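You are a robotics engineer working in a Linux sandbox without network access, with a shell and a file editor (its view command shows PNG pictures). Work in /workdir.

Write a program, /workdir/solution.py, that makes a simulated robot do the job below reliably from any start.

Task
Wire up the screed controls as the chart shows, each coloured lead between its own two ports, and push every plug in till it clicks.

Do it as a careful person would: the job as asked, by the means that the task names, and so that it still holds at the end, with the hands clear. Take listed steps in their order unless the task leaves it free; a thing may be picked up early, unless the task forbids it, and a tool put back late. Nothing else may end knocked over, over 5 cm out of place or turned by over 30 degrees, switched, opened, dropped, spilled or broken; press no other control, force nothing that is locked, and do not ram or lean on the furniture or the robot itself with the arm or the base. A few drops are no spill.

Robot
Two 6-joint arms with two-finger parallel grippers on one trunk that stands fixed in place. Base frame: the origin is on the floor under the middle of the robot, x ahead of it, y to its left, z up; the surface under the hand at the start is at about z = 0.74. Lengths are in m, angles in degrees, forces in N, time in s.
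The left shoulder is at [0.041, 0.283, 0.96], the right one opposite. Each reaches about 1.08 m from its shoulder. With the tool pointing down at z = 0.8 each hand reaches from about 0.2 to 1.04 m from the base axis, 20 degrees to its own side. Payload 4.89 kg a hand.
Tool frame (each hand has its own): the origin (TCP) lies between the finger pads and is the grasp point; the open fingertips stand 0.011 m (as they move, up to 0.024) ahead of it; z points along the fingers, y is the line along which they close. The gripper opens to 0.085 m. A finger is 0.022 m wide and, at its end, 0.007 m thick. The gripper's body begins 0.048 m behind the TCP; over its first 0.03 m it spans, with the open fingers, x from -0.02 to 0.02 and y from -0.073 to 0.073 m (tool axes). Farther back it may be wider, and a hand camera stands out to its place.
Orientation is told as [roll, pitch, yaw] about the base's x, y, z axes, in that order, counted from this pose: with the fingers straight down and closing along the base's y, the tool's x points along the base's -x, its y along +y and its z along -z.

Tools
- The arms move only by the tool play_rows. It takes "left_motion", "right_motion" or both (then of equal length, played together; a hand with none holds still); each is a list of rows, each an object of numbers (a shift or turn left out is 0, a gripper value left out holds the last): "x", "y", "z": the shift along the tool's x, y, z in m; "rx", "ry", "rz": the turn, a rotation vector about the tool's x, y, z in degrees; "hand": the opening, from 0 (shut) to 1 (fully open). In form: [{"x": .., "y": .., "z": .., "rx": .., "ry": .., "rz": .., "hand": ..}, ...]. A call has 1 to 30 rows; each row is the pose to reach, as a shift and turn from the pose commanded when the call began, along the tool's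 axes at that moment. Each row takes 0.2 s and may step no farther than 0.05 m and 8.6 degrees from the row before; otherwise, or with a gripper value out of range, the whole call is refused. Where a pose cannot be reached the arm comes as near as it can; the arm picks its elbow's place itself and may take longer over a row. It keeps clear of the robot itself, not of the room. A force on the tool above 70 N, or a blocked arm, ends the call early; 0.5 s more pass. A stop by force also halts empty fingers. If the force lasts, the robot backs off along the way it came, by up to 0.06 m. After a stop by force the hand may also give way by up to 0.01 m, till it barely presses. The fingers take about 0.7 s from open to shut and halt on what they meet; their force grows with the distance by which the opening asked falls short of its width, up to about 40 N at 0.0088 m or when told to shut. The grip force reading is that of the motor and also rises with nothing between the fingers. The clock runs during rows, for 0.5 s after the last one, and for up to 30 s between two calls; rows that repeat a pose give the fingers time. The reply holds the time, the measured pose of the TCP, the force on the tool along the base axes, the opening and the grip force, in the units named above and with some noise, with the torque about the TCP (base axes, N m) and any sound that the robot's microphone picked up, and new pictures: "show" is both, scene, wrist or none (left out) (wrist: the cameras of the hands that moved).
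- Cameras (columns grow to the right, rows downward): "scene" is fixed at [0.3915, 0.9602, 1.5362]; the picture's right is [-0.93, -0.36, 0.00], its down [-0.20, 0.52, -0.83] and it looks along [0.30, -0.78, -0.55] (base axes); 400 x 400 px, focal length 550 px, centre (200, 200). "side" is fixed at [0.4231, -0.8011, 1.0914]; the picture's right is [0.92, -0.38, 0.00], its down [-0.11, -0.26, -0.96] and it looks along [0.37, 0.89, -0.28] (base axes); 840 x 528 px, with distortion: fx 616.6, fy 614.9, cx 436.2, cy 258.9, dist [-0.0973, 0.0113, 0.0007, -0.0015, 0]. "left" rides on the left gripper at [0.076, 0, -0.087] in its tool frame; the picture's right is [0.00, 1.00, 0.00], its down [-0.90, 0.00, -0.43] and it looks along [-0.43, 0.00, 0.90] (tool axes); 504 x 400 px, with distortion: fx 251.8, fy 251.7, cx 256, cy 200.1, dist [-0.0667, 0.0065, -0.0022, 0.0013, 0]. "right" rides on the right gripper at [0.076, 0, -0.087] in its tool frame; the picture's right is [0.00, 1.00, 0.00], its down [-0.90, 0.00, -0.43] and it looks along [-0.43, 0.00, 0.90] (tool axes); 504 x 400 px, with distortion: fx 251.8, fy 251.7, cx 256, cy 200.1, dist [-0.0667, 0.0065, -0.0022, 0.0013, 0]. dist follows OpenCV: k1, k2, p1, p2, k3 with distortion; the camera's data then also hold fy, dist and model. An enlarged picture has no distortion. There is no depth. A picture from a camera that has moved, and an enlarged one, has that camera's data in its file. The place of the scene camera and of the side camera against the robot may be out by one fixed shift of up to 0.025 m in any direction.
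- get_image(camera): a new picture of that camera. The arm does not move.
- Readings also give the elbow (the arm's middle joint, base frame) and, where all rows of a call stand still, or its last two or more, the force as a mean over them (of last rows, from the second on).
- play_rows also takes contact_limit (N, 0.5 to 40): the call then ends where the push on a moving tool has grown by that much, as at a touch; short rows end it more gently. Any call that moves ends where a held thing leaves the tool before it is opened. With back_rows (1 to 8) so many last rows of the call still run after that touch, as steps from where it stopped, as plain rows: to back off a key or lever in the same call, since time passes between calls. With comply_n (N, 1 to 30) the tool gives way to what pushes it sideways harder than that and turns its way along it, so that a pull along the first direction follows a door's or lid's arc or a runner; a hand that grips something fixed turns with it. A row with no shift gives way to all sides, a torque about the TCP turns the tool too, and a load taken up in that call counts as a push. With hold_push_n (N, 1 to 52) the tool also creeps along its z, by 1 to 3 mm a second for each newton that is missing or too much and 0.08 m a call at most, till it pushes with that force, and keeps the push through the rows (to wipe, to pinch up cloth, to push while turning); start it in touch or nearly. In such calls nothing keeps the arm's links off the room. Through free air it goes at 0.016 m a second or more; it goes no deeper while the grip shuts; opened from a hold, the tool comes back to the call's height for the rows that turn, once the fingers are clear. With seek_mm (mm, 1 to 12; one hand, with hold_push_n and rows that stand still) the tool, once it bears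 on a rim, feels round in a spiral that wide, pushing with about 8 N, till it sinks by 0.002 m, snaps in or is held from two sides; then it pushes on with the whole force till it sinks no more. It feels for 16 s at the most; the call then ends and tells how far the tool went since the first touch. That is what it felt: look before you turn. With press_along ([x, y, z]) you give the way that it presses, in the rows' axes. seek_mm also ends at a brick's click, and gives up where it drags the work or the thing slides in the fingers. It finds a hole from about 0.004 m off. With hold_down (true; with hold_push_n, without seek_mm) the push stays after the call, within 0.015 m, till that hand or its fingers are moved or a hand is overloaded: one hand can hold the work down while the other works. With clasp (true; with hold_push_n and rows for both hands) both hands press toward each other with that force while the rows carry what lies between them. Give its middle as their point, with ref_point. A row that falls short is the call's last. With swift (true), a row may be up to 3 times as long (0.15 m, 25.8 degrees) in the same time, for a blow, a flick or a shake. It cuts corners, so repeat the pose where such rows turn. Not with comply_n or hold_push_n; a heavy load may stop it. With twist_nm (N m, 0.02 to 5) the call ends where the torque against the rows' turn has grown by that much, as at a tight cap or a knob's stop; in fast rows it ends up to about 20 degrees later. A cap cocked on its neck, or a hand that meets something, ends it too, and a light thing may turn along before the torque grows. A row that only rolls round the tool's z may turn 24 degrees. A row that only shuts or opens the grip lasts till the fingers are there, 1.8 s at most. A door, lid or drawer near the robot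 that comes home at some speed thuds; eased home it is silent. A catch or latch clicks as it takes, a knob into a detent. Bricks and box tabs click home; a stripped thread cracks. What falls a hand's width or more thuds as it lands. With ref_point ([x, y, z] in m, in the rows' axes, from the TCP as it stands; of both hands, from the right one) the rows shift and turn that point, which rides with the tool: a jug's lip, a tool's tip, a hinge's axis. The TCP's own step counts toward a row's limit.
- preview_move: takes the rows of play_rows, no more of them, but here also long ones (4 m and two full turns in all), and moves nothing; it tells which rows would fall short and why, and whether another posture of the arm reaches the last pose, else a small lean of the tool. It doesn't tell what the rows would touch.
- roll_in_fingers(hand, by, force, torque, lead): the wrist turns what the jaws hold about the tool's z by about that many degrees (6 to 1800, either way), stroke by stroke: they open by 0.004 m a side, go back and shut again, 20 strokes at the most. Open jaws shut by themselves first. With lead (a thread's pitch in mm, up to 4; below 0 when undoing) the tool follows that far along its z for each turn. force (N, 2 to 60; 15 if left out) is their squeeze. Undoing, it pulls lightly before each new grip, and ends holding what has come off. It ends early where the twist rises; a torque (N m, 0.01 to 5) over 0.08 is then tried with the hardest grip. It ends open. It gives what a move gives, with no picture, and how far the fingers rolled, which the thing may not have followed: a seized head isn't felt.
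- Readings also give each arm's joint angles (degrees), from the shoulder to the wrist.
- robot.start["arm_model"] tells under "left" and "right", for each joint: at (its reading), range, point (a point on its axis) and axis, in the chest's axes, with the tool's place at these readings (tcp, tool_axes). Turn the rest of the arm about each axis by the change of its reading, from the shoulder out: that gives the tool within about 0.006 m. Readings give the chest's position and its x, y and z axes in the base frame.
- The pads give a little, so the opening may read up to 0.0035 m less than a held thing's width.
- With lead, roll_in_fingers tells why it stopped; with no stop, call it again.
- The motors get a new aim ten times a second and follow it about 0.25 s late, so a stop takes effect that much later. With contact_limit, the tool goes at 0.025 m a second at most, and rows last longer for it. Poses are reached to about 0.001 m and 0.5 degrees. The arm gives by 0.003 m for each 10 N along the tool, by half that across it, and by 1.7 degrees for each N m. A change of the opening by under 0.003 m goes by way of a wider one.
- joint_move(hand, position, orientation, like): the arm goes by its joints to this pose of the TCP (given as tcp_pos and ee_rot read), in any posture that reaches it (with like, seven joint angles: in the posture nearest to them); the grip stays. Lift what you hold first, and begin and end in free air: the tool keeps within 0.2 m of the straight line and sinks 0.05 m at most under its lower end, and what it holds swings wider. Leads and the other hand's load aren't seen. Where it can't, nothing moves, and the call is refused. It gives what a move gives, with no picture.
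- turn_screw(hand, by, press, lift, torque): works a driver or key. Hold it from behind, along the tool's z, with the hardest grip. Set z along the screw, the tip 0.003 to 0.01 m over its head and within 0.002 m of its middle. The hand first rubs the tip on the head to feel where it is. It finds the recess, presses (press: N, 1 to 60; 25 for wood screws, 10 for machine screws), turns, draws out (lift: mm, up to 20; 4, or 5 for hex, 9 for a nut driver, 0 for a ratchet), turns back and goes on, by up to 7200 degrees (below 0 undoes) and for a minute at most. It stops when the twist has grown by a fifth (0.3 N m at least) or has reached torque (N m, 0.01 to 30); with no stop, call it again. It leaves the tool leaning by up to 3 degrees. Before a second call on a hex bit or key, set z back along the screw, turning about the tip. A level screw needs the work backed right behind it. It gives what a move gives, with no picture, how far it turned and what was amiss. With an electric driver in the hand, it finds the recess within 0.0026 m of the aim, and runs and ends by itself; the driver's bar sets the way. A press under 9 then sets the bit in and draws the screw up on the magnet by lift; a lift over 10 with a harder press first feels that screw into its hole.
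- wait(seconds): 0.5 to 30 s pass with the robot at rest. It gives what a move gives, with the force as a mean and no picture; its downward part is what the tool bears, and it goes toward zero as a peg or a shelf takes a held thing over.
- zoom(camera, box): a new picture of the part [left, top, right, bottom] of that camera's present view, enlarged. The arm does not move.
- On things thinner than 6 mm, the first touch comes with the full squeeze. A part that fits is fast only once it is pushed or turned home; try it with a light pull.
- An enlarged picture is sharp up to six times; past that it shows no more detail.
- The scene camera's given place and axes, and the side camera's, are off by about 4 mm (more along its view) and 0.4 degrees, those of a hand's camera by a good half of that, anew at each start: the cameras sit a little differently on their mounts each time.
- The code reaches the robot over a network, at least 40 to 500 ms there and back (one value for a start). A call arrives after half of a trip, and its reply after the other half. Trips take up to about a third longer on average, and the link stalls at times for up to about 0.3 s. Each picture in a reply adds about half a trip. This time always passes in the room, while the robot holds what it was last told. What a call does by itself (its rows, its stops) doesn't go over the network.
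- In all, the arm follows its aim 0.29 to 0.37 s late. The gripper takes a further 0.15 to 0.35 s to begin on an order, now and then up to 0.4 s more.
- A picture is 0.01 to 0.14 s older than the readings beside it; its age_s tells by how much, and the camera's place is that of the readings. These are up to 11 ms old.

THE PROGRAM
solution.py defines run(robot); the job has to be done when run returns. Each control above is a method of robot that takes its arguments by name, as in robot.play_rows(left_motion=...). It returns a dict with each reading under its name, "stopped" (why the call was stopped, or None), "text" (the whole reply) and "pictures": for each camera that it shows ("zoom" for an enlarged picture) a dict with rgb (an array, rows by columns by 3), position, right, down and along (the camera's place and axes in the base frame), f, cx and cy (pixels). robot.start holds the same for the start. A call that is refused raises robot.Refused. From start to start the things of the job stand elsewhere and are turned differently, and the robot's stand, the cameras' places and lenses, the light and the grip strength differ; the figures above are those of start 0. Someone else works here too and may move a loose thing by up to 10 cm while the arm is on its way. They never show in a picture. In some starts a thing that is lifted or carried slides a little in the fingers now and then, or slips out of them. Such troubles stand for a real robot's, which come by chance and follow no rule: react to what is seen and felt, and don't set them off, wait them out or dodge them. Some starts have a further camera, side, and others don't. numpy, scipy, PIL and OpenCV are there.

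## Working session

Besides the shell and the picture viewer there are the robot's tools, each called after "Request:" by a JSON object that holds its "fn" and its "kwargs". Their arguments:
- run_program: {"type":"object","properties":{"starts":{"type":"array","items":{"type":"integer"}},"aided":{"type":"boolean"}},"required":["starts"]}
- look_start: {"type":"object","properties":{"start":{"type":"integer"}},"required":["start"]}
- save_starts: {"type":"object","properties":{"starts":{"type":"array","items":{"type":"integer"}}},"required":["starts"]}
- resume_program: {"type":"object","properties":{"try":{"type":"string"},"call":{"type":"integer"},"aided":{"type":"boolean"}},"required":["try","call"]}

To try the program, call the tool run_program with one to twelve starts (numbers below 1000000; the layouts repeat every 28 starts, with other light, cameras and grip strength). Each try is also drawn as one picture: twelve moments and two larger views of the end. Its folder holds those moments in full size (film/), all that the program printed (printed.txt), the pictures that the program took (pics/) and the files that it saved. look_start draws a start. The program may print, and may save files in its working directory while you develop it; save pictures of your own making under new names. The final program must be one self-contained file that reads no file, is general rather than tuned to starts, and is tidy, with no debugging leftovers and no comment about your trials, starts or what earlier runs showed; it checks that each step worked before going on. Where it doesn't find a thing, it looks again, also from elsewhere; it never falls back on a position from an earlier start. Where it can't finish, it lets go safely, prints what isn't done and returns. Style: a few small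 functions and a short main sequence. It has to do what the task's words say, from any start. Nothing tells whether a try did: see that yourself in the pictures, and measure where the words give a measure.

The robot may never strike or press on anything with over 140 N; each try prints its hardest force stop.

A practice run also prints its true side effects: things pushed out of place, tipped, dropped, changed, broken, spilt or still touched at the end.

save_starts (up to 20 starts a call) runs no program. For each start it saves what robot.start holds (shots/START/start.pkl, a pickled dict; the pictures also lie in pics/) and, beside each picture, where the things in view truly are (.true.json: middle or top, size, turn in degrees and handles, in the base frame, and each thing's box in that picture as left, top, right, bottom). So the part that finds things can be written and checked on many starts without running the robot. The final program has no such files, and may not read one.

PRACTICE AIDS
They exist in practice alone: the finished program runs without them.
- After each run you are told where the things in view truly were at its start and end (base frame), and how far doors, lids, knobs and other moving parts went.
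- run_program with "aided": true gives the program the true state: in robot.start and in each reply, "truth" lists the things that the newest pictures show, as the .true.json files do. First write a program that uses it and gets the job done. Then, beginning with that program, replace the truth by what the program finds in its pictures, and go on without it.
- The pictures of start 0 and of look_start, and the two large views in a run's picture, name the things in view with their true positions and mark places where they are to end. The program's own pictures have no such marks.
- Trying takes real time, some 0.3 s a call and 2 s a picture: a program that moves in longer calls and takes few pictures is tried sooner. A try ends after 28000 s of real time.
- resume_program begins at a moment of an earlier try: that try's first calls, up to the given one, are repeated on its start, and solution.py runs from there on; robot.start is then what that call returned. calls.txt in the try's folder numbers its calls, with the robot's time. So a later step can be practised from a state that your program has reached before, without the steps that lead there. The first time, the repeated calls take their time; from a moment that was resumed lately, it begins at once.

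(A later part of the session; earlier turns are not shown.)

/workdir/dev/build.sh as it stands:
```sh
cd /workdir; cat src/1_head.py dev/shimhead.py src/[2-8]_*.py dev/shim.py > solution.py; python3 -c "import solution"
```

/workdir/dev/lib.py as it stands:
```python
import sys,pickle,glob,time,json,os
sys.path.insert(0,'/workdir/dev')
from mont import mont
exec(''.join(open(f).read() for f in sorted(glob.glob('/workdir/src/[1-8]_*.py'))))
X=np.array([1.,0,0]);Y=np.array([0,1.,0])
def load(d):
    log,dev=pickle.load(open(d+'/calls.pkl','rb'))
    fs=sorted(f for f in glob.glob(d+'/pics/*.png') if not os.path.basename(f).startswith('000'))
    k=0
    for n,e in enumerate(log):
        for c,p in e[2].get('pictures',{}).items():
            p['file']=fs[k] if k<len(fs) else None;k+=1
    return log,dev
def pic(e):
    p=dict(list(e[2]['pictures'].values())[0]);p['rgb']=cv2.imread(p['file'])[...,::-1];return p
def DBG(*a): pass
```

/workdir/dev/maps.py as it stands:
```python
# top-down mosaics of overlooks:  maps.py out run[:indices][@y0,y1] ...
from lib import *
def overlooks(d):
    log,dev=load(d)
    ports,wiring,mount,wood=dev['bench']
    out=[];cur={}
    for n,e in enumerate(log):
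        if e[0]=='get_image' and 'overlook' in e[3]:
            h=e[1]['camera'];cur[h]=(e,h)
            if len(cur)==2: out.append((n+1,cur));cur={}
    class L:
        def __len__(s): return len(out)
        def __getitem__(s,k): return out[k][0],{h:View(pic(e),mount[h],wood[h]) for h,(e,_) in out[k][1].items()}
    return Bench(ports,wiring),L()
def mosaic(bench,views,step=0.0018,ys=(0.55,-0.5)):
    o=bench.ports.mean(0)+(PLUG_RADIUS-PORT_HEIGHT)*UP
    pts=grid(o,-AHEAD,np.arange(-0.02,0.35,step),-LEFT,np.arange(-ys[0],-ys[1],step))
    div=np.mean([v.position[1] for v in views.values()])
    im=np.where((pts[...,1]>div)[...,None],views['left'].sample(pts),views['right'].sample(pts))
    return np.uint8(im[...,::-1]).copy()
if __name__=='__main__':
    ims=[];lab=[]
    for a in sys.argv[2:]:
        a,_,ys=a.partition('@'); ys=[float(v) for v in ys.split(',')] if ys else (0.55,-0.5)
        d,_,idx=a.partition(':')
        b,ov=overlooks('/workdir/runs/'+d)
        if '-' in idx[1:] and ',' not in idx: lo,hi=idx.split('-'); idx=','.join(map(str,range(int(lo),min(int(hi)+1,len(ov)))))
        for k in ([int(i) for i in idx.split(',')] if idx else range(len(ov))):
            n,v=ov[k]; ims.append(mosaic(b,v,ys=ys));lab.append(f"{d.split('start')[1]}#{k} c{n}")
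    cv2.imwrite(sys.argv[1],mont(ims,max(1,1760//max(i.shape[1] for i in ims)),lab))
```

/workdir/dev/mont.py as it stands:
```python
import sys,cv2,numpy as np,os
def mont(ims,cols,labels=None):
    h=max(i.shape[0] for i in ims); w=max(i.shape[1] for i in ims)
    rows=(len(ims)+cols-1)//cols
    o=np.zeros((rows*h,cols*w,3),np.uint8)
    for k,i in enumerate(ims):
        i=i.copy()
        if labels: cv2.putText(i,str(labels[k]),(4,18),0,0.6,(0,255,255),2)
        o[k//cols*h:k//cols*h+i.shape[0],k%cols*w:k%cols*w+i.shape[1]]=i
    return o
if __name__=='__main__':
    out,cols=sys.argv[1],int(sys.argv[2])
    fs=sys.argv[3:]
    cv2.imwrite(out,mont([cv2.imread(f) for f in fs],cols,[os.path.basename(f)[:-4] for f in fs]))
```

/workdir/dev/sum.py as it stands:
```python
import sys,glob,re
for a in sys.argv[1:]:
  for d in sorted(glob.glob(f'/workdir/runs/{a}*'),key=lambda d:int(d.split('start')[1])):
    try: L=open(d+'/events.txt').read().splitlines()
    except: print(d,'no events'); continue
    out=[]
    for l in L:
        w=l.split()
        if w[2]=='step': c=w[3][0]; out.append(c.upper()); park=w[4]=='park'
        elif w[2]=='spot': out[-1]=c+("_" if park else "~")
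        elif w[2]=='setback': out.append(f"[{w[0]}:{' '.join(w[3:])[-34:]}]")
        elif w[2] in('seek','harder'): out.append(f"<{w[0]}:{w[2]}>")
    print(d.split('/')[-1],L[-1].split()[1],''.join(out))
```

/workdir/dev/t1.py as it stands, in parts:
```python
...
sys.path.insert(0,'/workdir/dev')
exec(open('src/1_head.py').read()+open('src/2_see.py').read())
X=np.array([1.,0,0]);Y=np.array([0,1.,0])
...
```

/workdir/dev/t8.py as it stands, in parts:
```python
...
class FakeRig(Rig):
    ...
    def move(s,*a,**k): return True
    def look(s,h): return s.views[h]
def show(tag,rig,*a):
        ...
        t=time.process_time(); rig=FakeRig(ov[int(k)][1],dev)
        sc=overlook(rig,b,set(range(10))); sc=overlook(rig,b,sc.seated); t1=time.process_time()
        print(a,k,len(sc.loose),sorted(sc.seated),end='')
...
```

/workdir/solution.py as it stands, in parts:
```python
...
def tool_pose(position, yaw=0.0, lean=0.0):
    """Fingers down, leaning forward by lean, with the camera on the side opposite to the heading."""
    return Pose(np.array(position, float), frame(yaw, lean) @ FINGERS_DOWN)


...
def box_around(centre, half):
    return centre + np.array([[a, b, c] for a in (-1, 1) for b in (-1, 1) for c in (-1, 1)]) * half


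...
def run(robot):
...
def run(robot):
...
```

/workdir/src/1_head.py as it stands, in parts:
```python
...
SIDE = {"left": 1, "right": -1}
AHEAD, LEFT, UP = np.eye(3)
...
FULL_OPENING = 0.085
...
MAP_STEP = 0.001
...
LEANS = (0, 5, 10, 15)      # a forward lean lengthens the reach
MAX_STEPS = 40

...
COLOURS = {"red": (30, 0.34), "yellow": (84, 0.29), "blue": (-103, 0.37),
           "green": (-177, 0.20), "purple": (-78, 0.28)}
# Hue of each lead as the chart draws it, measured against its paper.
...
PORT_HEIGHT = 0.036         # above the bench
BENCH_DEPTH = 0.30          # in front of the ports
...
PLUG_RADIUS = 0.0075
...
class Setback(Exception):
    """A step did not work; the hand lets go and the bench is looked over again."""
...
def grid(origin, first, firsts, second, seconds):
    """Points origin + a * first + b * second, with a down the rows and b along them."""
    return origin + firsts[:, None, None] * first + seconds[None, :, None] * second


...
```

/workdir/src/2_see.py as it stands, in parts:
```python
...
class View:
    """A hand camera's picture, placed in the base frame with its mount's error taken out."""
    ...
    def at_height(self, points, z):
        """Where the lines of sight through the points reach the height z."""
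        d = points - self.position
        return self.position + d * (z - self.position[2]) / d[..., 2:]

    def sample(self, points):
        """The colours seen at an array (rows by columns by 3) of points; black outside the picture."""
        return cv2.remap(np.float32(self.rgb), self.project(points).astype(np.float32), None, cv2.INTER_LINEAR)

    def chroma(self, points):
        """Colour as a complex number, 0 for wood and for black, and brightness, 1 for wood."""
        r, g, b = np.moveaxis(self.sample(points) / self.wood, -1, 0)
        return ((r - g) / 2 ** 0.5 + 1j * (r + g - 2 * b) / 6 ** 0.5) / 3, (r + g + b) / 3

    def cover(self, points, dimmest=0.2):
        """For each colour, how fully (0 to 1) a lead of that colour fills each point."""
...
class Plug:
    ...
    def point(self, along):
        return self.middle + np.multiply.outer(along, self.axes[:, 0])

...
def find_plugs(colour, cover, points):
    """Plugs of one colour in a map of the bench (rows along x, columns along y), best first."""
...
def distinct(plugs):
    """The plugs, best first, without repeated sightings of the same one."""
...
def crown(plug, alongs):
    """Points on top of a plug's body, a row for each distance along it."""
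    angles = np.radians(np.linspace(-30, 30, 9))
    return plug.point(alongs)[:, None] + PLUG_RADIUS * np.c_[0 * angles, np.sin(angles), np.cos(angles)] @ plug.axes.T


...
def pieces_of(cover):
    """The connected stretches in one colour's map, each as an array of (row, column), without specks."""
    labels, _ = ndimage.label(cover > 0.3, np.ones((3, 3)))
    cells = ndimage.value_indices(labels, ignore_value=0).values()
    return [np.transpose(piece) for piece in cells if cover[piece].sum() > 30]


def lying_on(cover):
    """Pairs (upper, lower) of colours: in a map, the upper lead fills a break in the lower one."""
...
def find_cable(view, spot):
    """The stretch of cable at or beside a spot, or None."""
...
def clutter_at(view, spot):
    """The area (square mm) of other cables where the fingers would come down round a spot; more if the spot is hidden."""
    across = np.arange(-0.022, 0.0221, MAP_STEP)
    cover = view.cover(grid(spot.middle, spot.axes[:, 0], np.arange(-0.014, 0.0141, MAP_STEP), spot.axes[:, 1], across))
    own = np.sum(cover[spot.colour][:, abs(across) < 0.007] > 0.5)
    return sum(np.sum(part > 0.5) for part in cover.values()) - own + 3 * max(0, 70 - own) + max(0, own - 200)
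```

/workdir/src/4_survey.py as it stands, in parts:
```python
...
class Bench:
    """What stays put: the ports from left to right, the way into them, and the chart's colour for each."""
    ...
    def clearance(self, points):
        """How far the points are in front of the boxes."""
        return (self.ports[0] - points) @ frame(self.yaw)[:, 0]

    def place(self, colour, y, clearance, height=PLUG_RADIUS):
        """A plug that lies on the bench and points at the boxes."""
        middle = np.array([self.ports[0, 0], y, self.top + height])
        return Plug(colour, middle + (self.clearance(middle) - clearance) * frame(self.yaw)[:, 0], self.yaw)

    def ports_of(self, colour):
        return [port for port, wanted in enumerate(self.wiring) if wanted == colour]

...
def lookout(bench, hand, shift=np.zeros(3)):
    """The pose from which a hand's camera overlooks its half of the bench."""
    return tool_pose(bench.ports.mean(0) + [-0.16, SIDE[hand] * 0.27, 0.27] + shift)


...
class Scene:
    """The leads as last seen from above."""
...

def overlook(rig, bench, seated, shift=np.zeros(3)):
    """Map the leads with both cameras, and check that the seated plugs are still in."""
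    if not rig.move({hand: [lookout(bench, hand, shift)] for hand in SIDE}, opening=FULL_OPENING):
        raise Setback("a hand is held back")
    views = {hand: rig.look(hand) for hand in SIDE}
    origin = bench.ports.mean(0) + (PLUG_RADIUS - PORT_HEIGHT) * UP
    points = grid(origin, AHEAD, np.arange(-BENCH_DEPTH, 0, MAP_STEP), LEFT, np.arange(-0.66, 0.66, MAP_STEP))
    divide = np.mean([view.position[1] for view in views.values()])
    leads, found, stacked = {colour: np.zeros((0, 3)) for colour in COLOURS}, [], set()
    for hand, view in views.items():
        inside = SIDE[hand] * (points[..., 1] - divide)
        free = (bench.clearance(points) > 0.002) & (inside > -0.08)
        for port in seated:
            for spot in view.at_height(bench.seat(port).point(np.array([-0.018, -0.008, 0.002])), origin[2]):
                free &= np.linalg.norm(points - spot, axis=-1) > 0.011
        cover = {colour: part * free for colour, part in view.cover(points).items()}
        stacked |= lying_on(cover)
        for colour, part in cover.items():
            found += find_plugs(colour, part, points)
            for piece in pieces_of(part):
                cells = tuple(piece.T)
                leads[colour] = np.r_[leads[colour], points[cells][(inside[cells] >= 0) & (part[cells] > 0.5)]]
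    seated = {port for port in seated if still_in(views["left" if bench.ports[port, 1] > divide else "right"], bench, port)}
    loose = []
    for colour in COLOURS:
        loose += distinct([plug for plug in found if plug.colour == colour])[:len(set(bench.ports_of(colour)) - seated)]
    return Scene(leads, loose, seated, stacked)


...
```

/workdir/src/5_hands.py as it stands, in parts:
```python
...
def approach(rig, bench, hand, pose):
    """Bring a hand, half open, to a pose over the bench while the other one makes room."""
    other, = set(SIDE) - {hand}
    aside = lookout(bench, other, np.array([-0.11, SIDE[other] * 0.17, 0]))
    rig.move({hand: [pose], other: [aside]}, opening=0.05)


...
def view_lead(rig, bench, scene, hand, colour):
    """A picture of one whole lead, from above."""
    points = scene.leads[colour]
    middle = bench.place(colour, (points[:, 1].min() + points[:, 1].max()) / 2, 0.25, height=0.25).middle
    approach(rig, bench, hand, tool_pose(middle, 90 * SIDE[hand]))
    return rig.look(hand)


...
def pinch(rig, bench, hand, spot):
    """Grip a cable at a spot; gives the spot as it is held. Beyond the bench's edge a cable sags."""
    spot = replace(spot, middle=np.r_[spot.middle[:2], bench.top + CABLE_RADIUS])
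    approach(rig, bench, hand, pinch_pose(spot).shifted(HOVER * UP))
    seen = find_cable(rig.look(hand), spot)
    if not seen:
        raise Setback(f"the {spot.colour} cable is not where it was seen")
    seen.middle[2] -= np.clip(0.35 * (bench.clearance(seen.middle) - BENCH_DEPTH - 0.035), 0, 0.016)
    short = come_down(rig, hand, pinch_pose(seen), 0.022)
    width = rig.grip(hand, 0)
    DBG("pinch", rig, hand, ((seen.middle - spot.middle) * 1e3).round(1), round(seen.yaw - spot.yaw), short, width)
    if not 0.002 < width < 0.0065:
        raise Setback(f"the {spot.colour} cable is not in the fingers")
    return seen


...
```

View /workdir/dev/a.png

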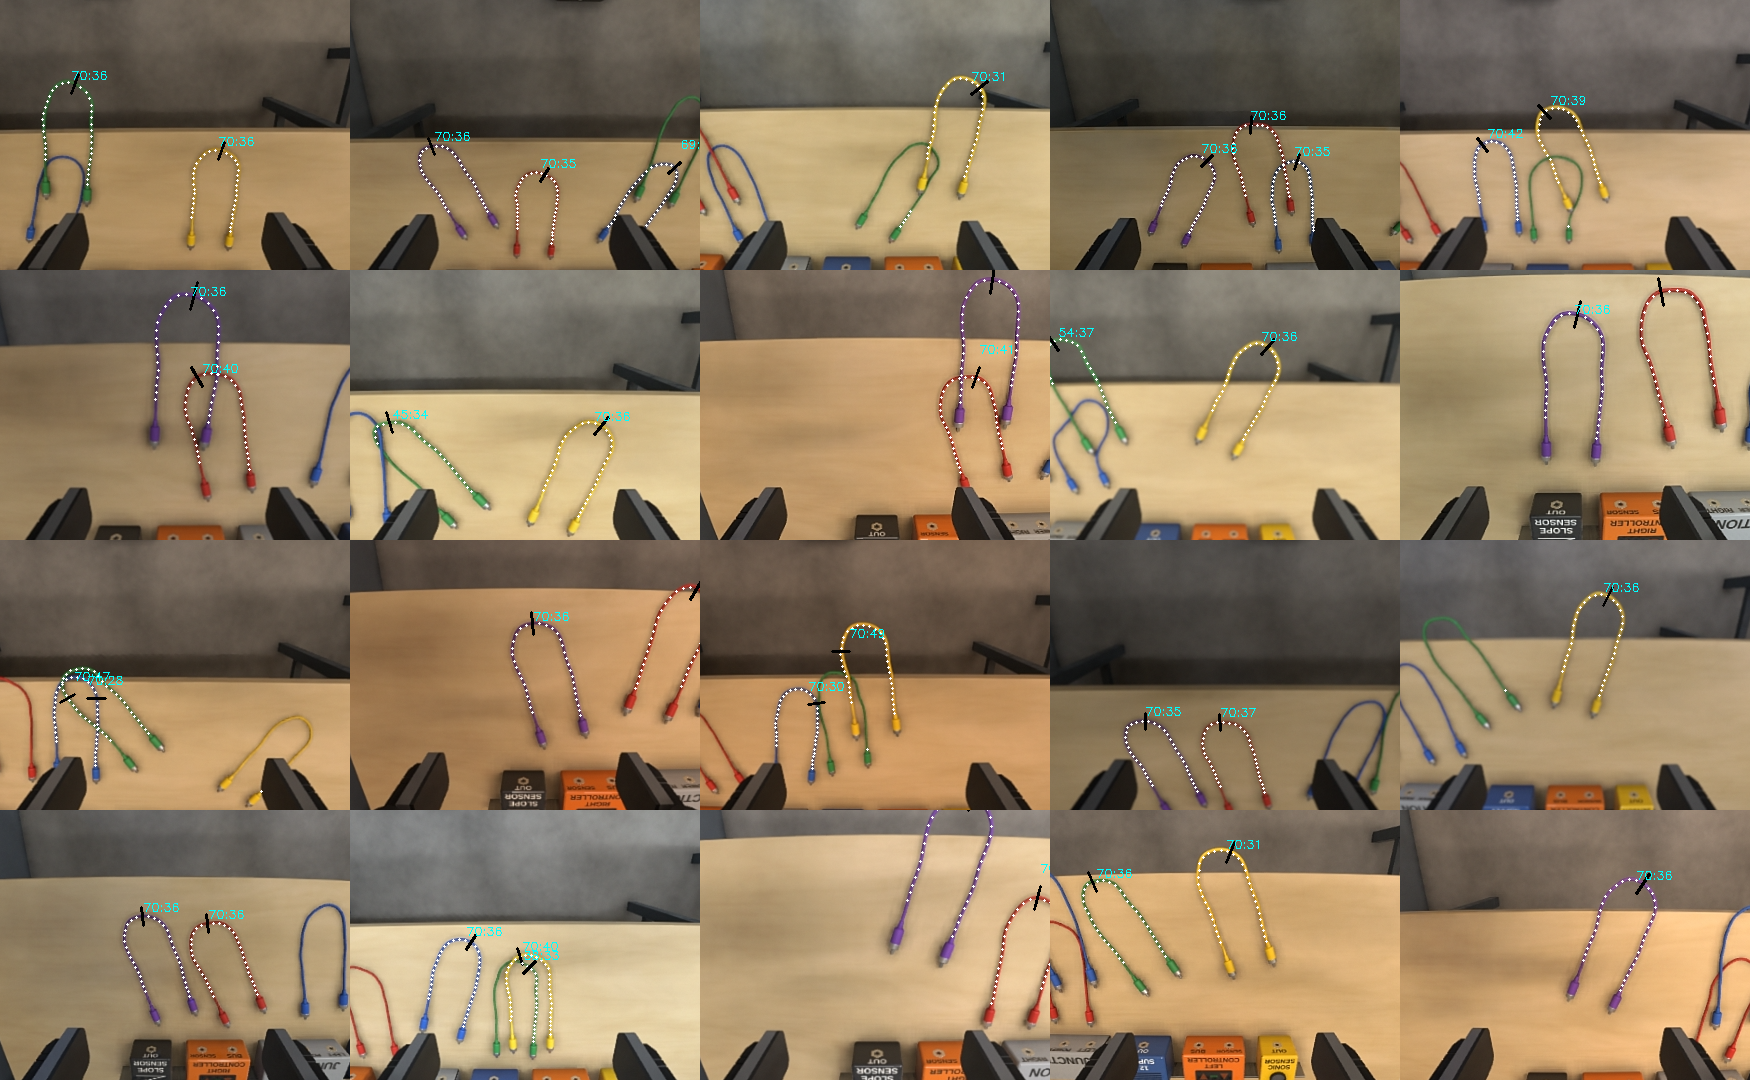

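```bash
cd /workdir && cat > dev/t11.py <<'E'
from lib import *
log,dev=load('runs/012_start0')
print([(e[1]['box'],cv2.imread(e[2]['pictures']['zoom']['file']).shape) for e in log if e[0]=='zoom'][:4])
ims=[]
for s in (14,16,23,26,3,6):
    st=pickle.load(open(f'shots/{s}/start.pkl','rb'))
    h='left'
    p=st['pictures'][h]; v=View(p)
    pts=grid(np.array([0.62,v.position[1],0.74]),AHEAD,np.arange(0,0.15,0.004),LEFT,np.arange(-0.2,0.2,0.004))
    v=View(p,wood=np.median(v.sample(pts).reshape(-1,3),0))
    pts=grid(np.array([0.88,v.position[1],0.745]),-AHEAD,np.arange(0,0.40,0.001),-LEFT,np.arange(-0.25,0.3,0.001))
    ch,li=v.chroma(pts); z=ch/np.maximum(li,.2)
    hsv=np.dstack([(np.angle(z,deg=True)-30)%360,np.ones(z.shape),np.clip(abs(z)/0.2,0,1)]).astype(np.float32)
    im=np.uint8(cv2.cvtColor(hsv,cv2.COLOR_HSV2BGR)*255)
    im[v.cover(pts)['green']>0.5]=255
    ims.append(im); print(s,v.position[2]-0.74)
cv2.imwrite('dev/a.png',mont(ims,3))
E
python3 dev/t11.py
```

```text
[([100, 155, 328, 227], (396, 504, 3)), ([189, 119, 330, 248], (396, 504, 3)), ([214, 189, 305, 295], (396, 504, 3)), ([176, 101, 343, 257], (396, 504, 3))]
14 0.4196
16 0.4498
23 0.4408000000000001
26 0.4438
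3 0.3818999999999999
6 0.40260000000000007
```

View /workdir/dev/a.png

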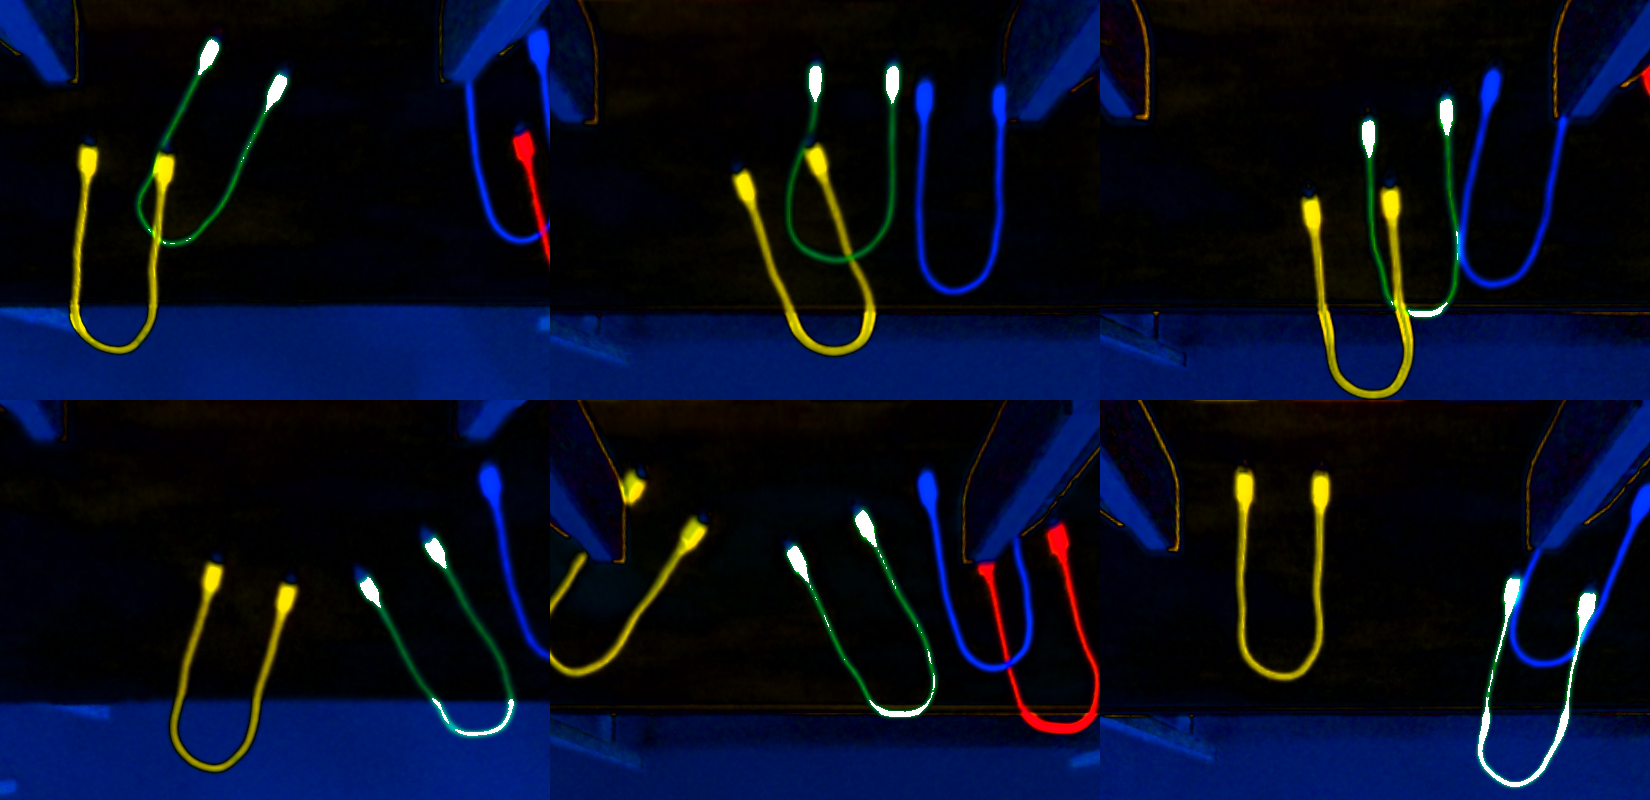

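```bash
cd /workdir && python3 - <<'E'
def sub(f,a,b):
    s=open(f).read(); assert s.count(a)==1,(f,a,s.count(a)); open(f,'w').write(s.replace(a,b))
H,S,V,D='src/1_head.py','src/2_see.py','src/4_survey.py','src/5_hands.py'
sub(H,'"green": (-177, 0.20)','"green": (-177, 0.16)')
sub(S,'max(0, own - 200)','max(0, own - 260)')
s=open(V).read()
s=s[:s.index('def overlook')]+'''def overlook(rig, bench, seated, shift):
    """Map the leads, each hand's half of the bench from two enlarged pictures, and see which plugs are still in."""
    if not rig.move({hand: [lookout(bench, hand, shift)] for hand in SIDE}, opening=FULL_OPENING):
        raise Setback("a hand is held back")
    origin = bench.ports.mean(0) + (PLUG_RADIUS - PORT_HEIGHT) * UP
    leads, found, stacked, still = {colour: np.zeros((0, 3)) for colour in COLOURS}, [], set(), set()
    for hand, side in SIDE.items():
        span = np.arange(min(-0.06 * side, 0.66 * side), max(-0.06 * side, 0.66 * side), MAP_STEP)
        points = grid(origin, AHEAD, np.arange(-BENCH_DEPTH, 0, MAP_STEP), LEFT, span)
        views = [rig.zoom(hand, box_around(origin + [-BENCH_DEPTH / 2, side * y, 0], [BENCH_DEPTH / 2 + 0.01, 0.19, 0]))
                 for y in (0.12, 0.48)]
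        still |= {port for port in seated for view in views if still_in(view, bench, port)}
        free = bench.clearance(points) > 0.002
        for port in seated:
            for spot in views[0].at_height(bench.seat(port).point(np.array([-0.018, -0.008, 0.002])), origin[2]):
                free &= np.linalg.norm(points - spot, axis=-1) > 0.011
        inner, outer = (view.cover(points) for view in views)
        cover = {colour: np.maximum(inner[colour], outer[colour]) * free for colour in COLOURS}
        stacked |= lying_on(cover)
        for colour, part in cover.items():
            found += find_plugs(colour, part, points)
            for rows, columns in map(np.transpose, pieces_of(part)):
                leads[colour] = np.r_[leads[colour], points[rows, columns][(side * span[columns] > 0) & (part[rows, columns] > 0.5)]]
    loose = []
    for colour in COLOURS:
        loose += distinct([plug for plug in found if plug.colour == colour])[:len(set(bench.ports_of(colour)) - still)]
    return Scene(leads, loose, still, stacked)


def still_in(view, bench, port):
    seat = bench.seat(port)
    return view.cover(crown(seat, np.linspace(-0.011, 0.003, 8)))[seat.colour].mean() > 0.4
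'''
open(V,'w').write(s)
sub(D,'''    middle = bench.place(colour, (points[:, 1].min() + points[:, 1].max()) / 2, 0.25, height=0.25).middle
    approach(rig, bench, hand, tool_pose(middle, 90 * SIDE[hand]))
    return rig.look(hand)
''','''    points = np.r_[points, points[bench.clearance(points) > BENCH_DEPTH - 0.01] - 0.1 * AHEAD]
    low, high = points.min(0), points.max(0)
    approach(rig, bench, hand, tool_pose(bench.place(colour, (low[1] + high[1]) / 2, 0.25, 0.25).middle, 90 * SIDE[hand]))
    return rig.zoom(hand, box_around((low + high) / 2, (high - low) / 2 + [0.03, 0.04, 0]))
''')
sub(D,'find_cable(rig.look(hand), spot)','find_cable(rig.zoom(hand, box_around(spot.middle, [0.05, 0.05, 0])), spot)')
open('dev/maps.py','w').write('''# top-down mosaics of overlooks:  maps.py out run[:indices][@y0,y1] ...
from lib import *
def overlooks(d):
    log,dev=load(d)
    ports,wiring,mount,wood=dev['bench']
    out=[];cur=[]
    for n,e in enumerate(log):
        if e[0]=='zoom' and 'overlook' in e[3]:
            cur.append((e,e[1]['camera']))
            if len(cur)==4: out.append((n+1,cur));cur=[]
    class L:
        def __len__(s): return len(out)
        def __getitem__(s,k): return out[k][0],[View(pic(e),mount[h],wood[h]) for e,h in out[k][1]]
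    return Bench(ports,wiring),L()
def mosaic(bench,views,step=0.0022,ys=(0.62,-0.62)):
    o=bench.ports.mean(0)+(PLUG_RADIUS-PORT_HEIGHT)*UP
    pts=grid(o,-AHEAD,np.arange(-0.01,0.33,step),-LEFT,np.arange(-ys[0],-ys[1],step))
    y=(pts[...,1]-o[1])[...,None]
    S=[v.sample(pts) for v in views]
    im=np.where(y>0.3,S[1],np.where(y>0,S[0],np.where(y>-0.3,S[2],S[3])))
    return np.uint8(im[...,::-1]).copy()
if __name__=='__main__':
    ims=[];lab=[]
    for a in sys.argv[2:]:
        a,_,ys=a.partition('@'); ys=[float(v) for v in ys.split(',')] if ys else (0.62,-0.62)
        d,_,idx=a.partition(':')
        b,ov=overlooks('/workdir/runs/'+d)
        if '-' in idx[1:] and ',' not in idx: lo,hi=idx.split('-'); idx=','.join(map(str,range(int(lo),min(int(hi)+1,len(ov)))))
        for k in ([int(i) for i in idx.split(',')] if idx else range(len(ov))):
            n,v=ov[k]; ims.append(mosaic(b,v,ys=ys,step=0.0022 if ys[0]-ys[1]>0.8 else 0.0015));lab.append(f"{d.split('start')[1]}#{k} c{n}")
    cv2.imwrite(sys.argv[1],mont(ims,min(len(ims),max(1,1760//max(i.shape[1] for i in ims))),lab))
''')
sub('dev/t8.py','''    def look(s,h): return s.views[h]''','''    k=-1
    def zoom(s,h,p): s.k+=1; return s.views[s.k%4]''')
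sub('dev/t8.py','sc=overlook(rig,b,set(range(10))); sc=overlook(rig,b,sc.seated)','sc=overlook(rig,b,set(range(10)),0); sc=overlook(rig,b,sc.seated,0)')
E
sh dev/build.sh; sed -i 's/^MAX_STEPS = 40/MAX_STEPS = 7/' solution.py; grep -n "^MAX_STEPS" solution.py
```

```text
30:MAX_STEPS = 7
```

Request:
{"fn": "run_program", "kwargs": {"starts": [3,6,17,19], "aided": true}}

```text
start 3: the program ran to its end; ended at 395 s after 185 calls; force stops 0; side effects: none; picture: runs/013_start3/film.png
truly, at the start (base frame, m): red lead middle [0.626, -0.082, 0.743]; red plug middle [0.724, -0.015, 0.747], turned -74.0 degrees; red plug middle [0.745, -0.088, 0.747], turned -74.0 degrees; yellow lead middle [0.681, 0.369, 0.743]; yellow plug middle [0.795, 0.333, 0.747], turned -126.0 degrees; yellow plug middle [0.749, 0.272, 0.747], turned -126.0 degrees; blue lead middle [0.691, -0.019, 0.744]; blue plug middle [0.794, 0.042, 0.747], turned -78.0 degrees; blue plug middle [0.81, -0.033, 0.747], turned -78.0 degrees; green lead middle [0.641, 0.086, 0.743]; green plug middle [0.723, 0.172, 0.747], turned -63.0 degrees; green plug middle [0.758, 0.105, 0.747], turned -63.0 degrees; purple lead middle [0.714, -0.243, 0.743]; purple plug middle [0.823, -0.193, 0.747], turned -84.0 degrees; purple plug middle [0.83, -0.269, 0.747], turned -84.0 degrees
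truly, at the end (base frame, m): red lead middle [0.733, -0.076, 0.752]; red plug middle [0.752, 0.033, 0.748], turned -42.0 degrees; red plug middle [0.875, -0.055, 0.776], turned -90.0 degrees; yellow lead middle [0.661, 0.457, 0.743]; yellow plug middle [0.773, 0.497, 0.748], turned -95.0 degrees; yellow plug middle [0.774, 0.414, 0.748], turned -87.0 degrees; blue lead middle [0.665, -0.263, 0.745]; blue plug middle [0.759, -0.186, 0.748], turned -79.0 degrees; blue plug middle [0.791, -0.302, 0.748], turned -88.0 degrees; green lead middle [0.764, 0.329, 0.759]; green plug middle [0.875, 0.375, 0.776], turned -90.0 degrees; green plug middle [0.875, 0.28, 0.776], turned -90.0 degrees; purple lead middle [0.764, -0.311, 0.758]; purple plug middle [0.875, -0.26, 0.776], turned -90.0 degrees; purple plug middle [0.875, -0.36, 0.776], turned -90.0 degrees; hook-up chart middle [1.14, -0.023, 0.878], turned -91.0 degrees
seated 5

start 6: the program ran to its end; ended at 451 s after 186 calls; force stops 0; side effects: none; picture: runs/013_start6/film.png
truly, at the start (base frame, m): red lead middle [0.713, -0.186, 0.743]; red plug middle [0.827, -0.153, 0.747], turned -92.0 degrees; red plug middle [0.824, -0.228, 0.747], turned -92.0 degrees; yellow lead middle [0.685, 0.321, 0.743]; yellow plug middle [0.799, 0.355, 0.747], turned -92.0 degrees; yellow plug middle [0.797, 0.279, 0.747], turned -92.0 degrees; blue lead middle [0.693, 0.035, 0.743]; blue plug middle [0.812, 0.027, 0.747], turned -113.0 degrees; blue plug middle [0.783, -0.043, 0.747], turned -113.0 degrees; green lead middle [0.576, 0.074, 0.741]; green plug middle [0.694, 0.089, 0.747], turned -101.0 degrees; green plug middle [0.68, 0.015, 0.748], turned -101.0 degrees; purple lead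 middle [0.657, -0.356, 0.743]; purple plug middle [0.745, -0.276, 0.747], turned -67.0 degrees; purple plug middle [0.775, -0.346, 0.747], turned -67.0 degrees
truly, at the end (base frame, m): red lead middle [0.665, -0.349, 0.744]; red plug middle [0.769, -0.304, 0.748], turned -89.0 degrees; red plug middle [0.785, -0.374, 0.748], turned -84.0 degrees; yellow lead middle [0.665, 0.114, 0.743]; yellow plug middle [0.778, 0.155, 0.748], turned -91.0 degrees; yellow plug middle [0.776, 0.073, 0.748], turned -87.0 degrees; blue lead middle [0.764, -0.156, 0.758]; blue plug middle [0.875, -0.111, 0.776], turned -90.0 degrees; blue plug middle [0.875, -0.2, 0.776], turned -90.0 degrees; green lead middle [0.663, 0.447, 0.743]; green plug middle [0.775, 0.501, 0.748], turned -89.0 degrees; green plug middle [0.774, 0.389, 0.748], turned -92.0 degrees; purple lead middle [0.764, -0.311, 0.758]; purple plug middle [0.875, -0.26, 0.776], turned -90.0 degrees; purple plug middle [0.875, -0.36, 0.776], turned -90.0 degrees
seated 4

start 17: the program ran to its end; ended at 458 s after 173 calls; force stops 0; side effects: none; picture: runs/013_start17/film.png
truly, at the start (base frame, m): red lead middle [0.701, -0.209, 0.743]; red plug middle [0.792, -0.131, 0.747], turned -68.0 degrees; red plug middle [0.82, -0.202, 0.747], turned -68.0 degrees; yellow lead middle [0.694, 0.347, 0.743]; yellow plug middle [0.814, 0.348, 0.747], turned -108.0 degrees; yellow plug middle [0.79, 0.275, 0.747], turned -108.0 degrees; blue lead middle [0.682, 0.001, 0.744]; blue plug middle [0.8, 0.017, 0.747], turned -98.0 degrees; blue plug middle [0.787, -0.058, 0.747], turned -103.0 degrees; green lead middle [0.685, 0.093, 0.745]; green plug middle [0.756, 0.188, 0.747], turned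 -53.0 degrees; green plug middle [0.799, 0.128, 0.747], turned -58.0 degrees; purple lead middle [0.579, -0.2, 0.741]; purple plug middle [0.689, -0.155, 0.747], turned -87.0 degrees; purple plug middle [0.694, -0.231, 0.748], turned -86.0 degrees
truly, at the end (base frame, m): red lead middle [0.663, -0.442, 0.743]; red plug middle [0.769, -0.396, 0.748], turned -89.0 degrees; red plug middle [0.782, -0.473, 0.748], turned -86.0 degrees; yellow lead middle [0.694, 0.347, 0.743]; yellow plug middle [0.814, 0.348, 0.747], turned -108.0 degrees; yellow plug middle [0.79, 0.275, 0.747], turned -108.0 degrees; blue lead middle [0.682, 0.001, 0.744]; blue plug middle [0.8, 0.017, 0.747], turned -98.0 degrees; blue plug middle [0.787, -0.058, 0.747], turned -103.0 degrees; green lead middle [0.685, 0.093, 0.745]; green plug middle [0.756, 0.188, 0.747], turned -53.0 degrees; green plug middle [0.799, 0.128, 0.747], turned -58.0 degrees; purple lead middle [0.764, -0.312, 0.758]; purple plug middle [0.875, -0.26, 0.776], turned -90.0 degrees; purple plug middle [0.875, -0.36, 0.776], turned -90.0 degrees
seated 2

start 19: the program ran to its end; ended at 430 s after 191 calls; force stops 0; side effects: none; picture: runs/013_start19/film.png
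truly, at the start (base frame, m): red lead middle [0.666, -0.194, 0.743]; red plug middle [0.758, -0.118, 0.747], turned -69.0 degrees; red plug middle [0.785, -0.189, 0.747], turned -69.0 degrees; yellow lead middle [0.585, 0.301, 0.741]; yellow plug middle [0.703, 0.286, 0.747], turned -115.0 degrees; yellow plug middle [0.671, 0.217, 0.747], turned -115.0 degrees; blue lead middle [0.675, -0.017, 0.744]; blue plug middle [0.771, 0.011, 0.747], turned -78.0 degrees; blue plug middle [0.787, -0.063, 0.747], turned -78.0 degrees; green lead middle [0.575, -0.005, 0.74]; green plug middle [0.67, 0.066, 0.747], turned -72.0 degrees; green plug middle [0.694, -0.006, 0.748], turned -72.0 degrees; purple lead middle [0.699, -0.332, 0.743]; purple plug middle [0.813, -0.298, 0.747], turned -92.0 degrees; purple plug middle [0.81, -0.374, 0.747], turned -92.0 degrees
truly, at the end (base frame, m): red lead middle [0.662, -0.357, 0.744]; red plug middle [0.768, -0.307, 0.748], turned -89.0 degrees; red plug middle [0.781, -0.392, 0.748], turned -87.0 degrees; yellow lead middle [0.731, 0.259, 0.753]; yellow plug middle [0.875, 0.22, 0.776], turned -90.0 degrees; yellow plug middle [0.7, 0.141, 0.748], turned -163.0 degrees; blue lead middle [0.775, -0.129, 0.759]; blue plug middle [0.875, -0.111, 0.776], turned -90.0 degrees; blue plug middle [0.875, -0.2, 0.776], turned -90.0 degrees; green lead middle [0.66, 0.425, 0.743]; green plug middle [0.77, 0.484, 0.748], turned -88.0 degrees; green plug middle [0.773, 0.365, 0.748], turned -94.0 degrees; purple lead middle [0.764, -0.311, 0.759]; purple plug middle [0.875, -0.26, 0.776], turned -90.0 degrees; purple plug middle [0.875, -0.36, 0.776], turned -90.0 degrees; hook-up chart middle [1.133, -0.048, 0.878], turned -92.0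 degrees
seated 5
```

```bash
cd /workdir && python3 dev/sum.py 013 && grep -hE "step|spot|pinch|laid|setback" runs/013_start{6,17}/events.txt | cut -c1-170 && python3 dev/maps.py dev/a.png 013_start3:0,3,6 013_start6:0,3,4,6 013_start17:0,1,3,4,6 013_start19:0,3,6
```

```text
013_start3 t388.9 PPb_y_GGR
013_start6 t443.2 PPg_r_BBy~
013_start17 t449.8 p_r_PPr_r_r_
013_start19 t422.9 PPg_r_BBY
19 t19.8 step purple ready cost 0.01 relaid 0 | 10+ g>b | [745.1,-275.1] y24 s0.99 *[775.8,-344.8] y24 s0.98 -> 9
47 t72.9 step purple ready cost 0.00 relaid 0 | 9+9 g>b | *[752.9,-264.4] y48 s0.98 -> 8
73 t123.8 step green park cost inf relaid 0 | 8+89 g>b | [695.6,88.9] y-12 s0.98 [680.6,14.9] y-12 s0.95 -> None
75 t129.7 spot green 70 36 3 [0.508 0.083 0.748] 76
84 t143.6 pinch left [ -6.1   1.5 -16. ] -5 0.0 0.003
86 t191.4 laid True None 0.003 [0.5949, 0.4456, 0.7665]
93 t202.5 step red park cost inf relaid 0 | 8+89  | [828.2,-151.3] y0 s0.99 [825.2,-227.3] y0 s0.98 -> None
95 t208.4 spot red 70 36 3 [ 0.641 -0.179  0.748] 72
105 t223.2 pinch right [ 0.7 -0.2  0. ] -1 0.0 0.0038
106 t258.3 laid True None 0.0038 [0.5946, -0.3539, 0.765]
113 t269.5 step blue ready cost 0.02 relaid 0 | 8+89 r>p | [815.2,26.5] y-24 s0.97 *[782.9,-42.2] y-21 s0.95 -> 7
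143 t328.2 step blue ready cost 0.00 relaid 0 | 7+789 r>p | *[828.6,24.7] y48 s0.96 -> 6
171 t384.4 step yellow ready cost 2.14 relaid 0 | 6+6789 r>p | [797.4,279.6] y0 s0.99 *[800.2,355.7] y0 s0.98 -> 2
173 t390.2 spot yellow 70 36 3 [0.611 0.317 0.748] -84
183 t405.8 pinch left [0. 0. 0.] -6 0.0 0.0035
184 t443.2 laid True None 0.0035 [0.5931, 0.1093, 0.7655]
19 t18.7 step purple park cost inf relaid 0 | 10+ b>g g>b p>r | [688.8,-155.6] y0 s0.97 [694.,-230.2] y2 s0.96 -> None
21 t24.2 spot purple 70 36 3 [ 0.511 -0.206  0.748] 88
31 t40.1 pinch right [ -4.8   0.2 -16. ] 3 0.0 0.0025
33 t79.1 laid True None 0.0025 [0.5934, -0.345, 0.7655]
40 t90.4 step red park cost inf relaid 0 | 10+ b>g g>b | [792.8,-130.1] y24 s0.98 [820.8,-200.6] y24 s0.98 -> None
42 t96.2 spot red 70 36 3 [ 0.633 -0.232  0.748] 96
53 t112.6 pinch right [0.1 0.  0. ] -1 0.0 0.0034
55 t154.6 laid True None 0.0034 [0.5921, -0.4699, 0.7661]
62 t165.8 step purple ready cost 0.01 relaid 0 | 10+ b>g g>b | *[781.3,-379.1] y0 s0.99 [771.6,-283.] y4 s0.97 -> 9
91 t219.5 step purple ready cost 0.00 relaid 0 | 9+9 b>g g>b p>r | *[780.8,-274.1] y30 s0.98 -> 8
121 t274.7 step red park cost inf relaid 0 | 8+89 b>g g>b | [768.5,-430.1] y-2 s0.98 [781.8,-480.1] y9 s0.96 -> None
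123 t280.1 spot red 70 36 3 [ 0.591 -0.472  0.748] 86
132 t294.0 pinch right [ 0.1 -0.   0. ] 5 0.0 0.0034
133 t325.4 laid True None 0.0034 [0.5909, -0.4598, 0.7668]
140 t336.7 step red park cost inf relaid 0 | 8+89 b>g g>b | [768.3,-418.6] y0 s0.99 [779.8,-477.6] y6 s0.97 -> None
142 t342.3 spot red 70 36 3 [ 0.59  -0.46   0.748] 88
149 t354.1 pinch right [-0.3  0.   0. ] -1 -0.0009 0.0035
150 t385.4 laid True None 0.0035 [0.5926, -0.4484, 0.7652]
157 t396.7 step red park cost inf relaid 0 | 8+89 b>g g>b | [771.3,-405.9] y0 s0.99 [778.8,-475.6] y6 s0.98 -> None
159 t402.3 spot red 70 36 3 [ 0.591 -0.447  0.748] 84
170 t418.4 pinch right [-0.1  0.   0. ] 2 0.0 0.0034
171 t449.8 laid True None 0.0034 [0.5931, -0.4449, 0.7667]
```

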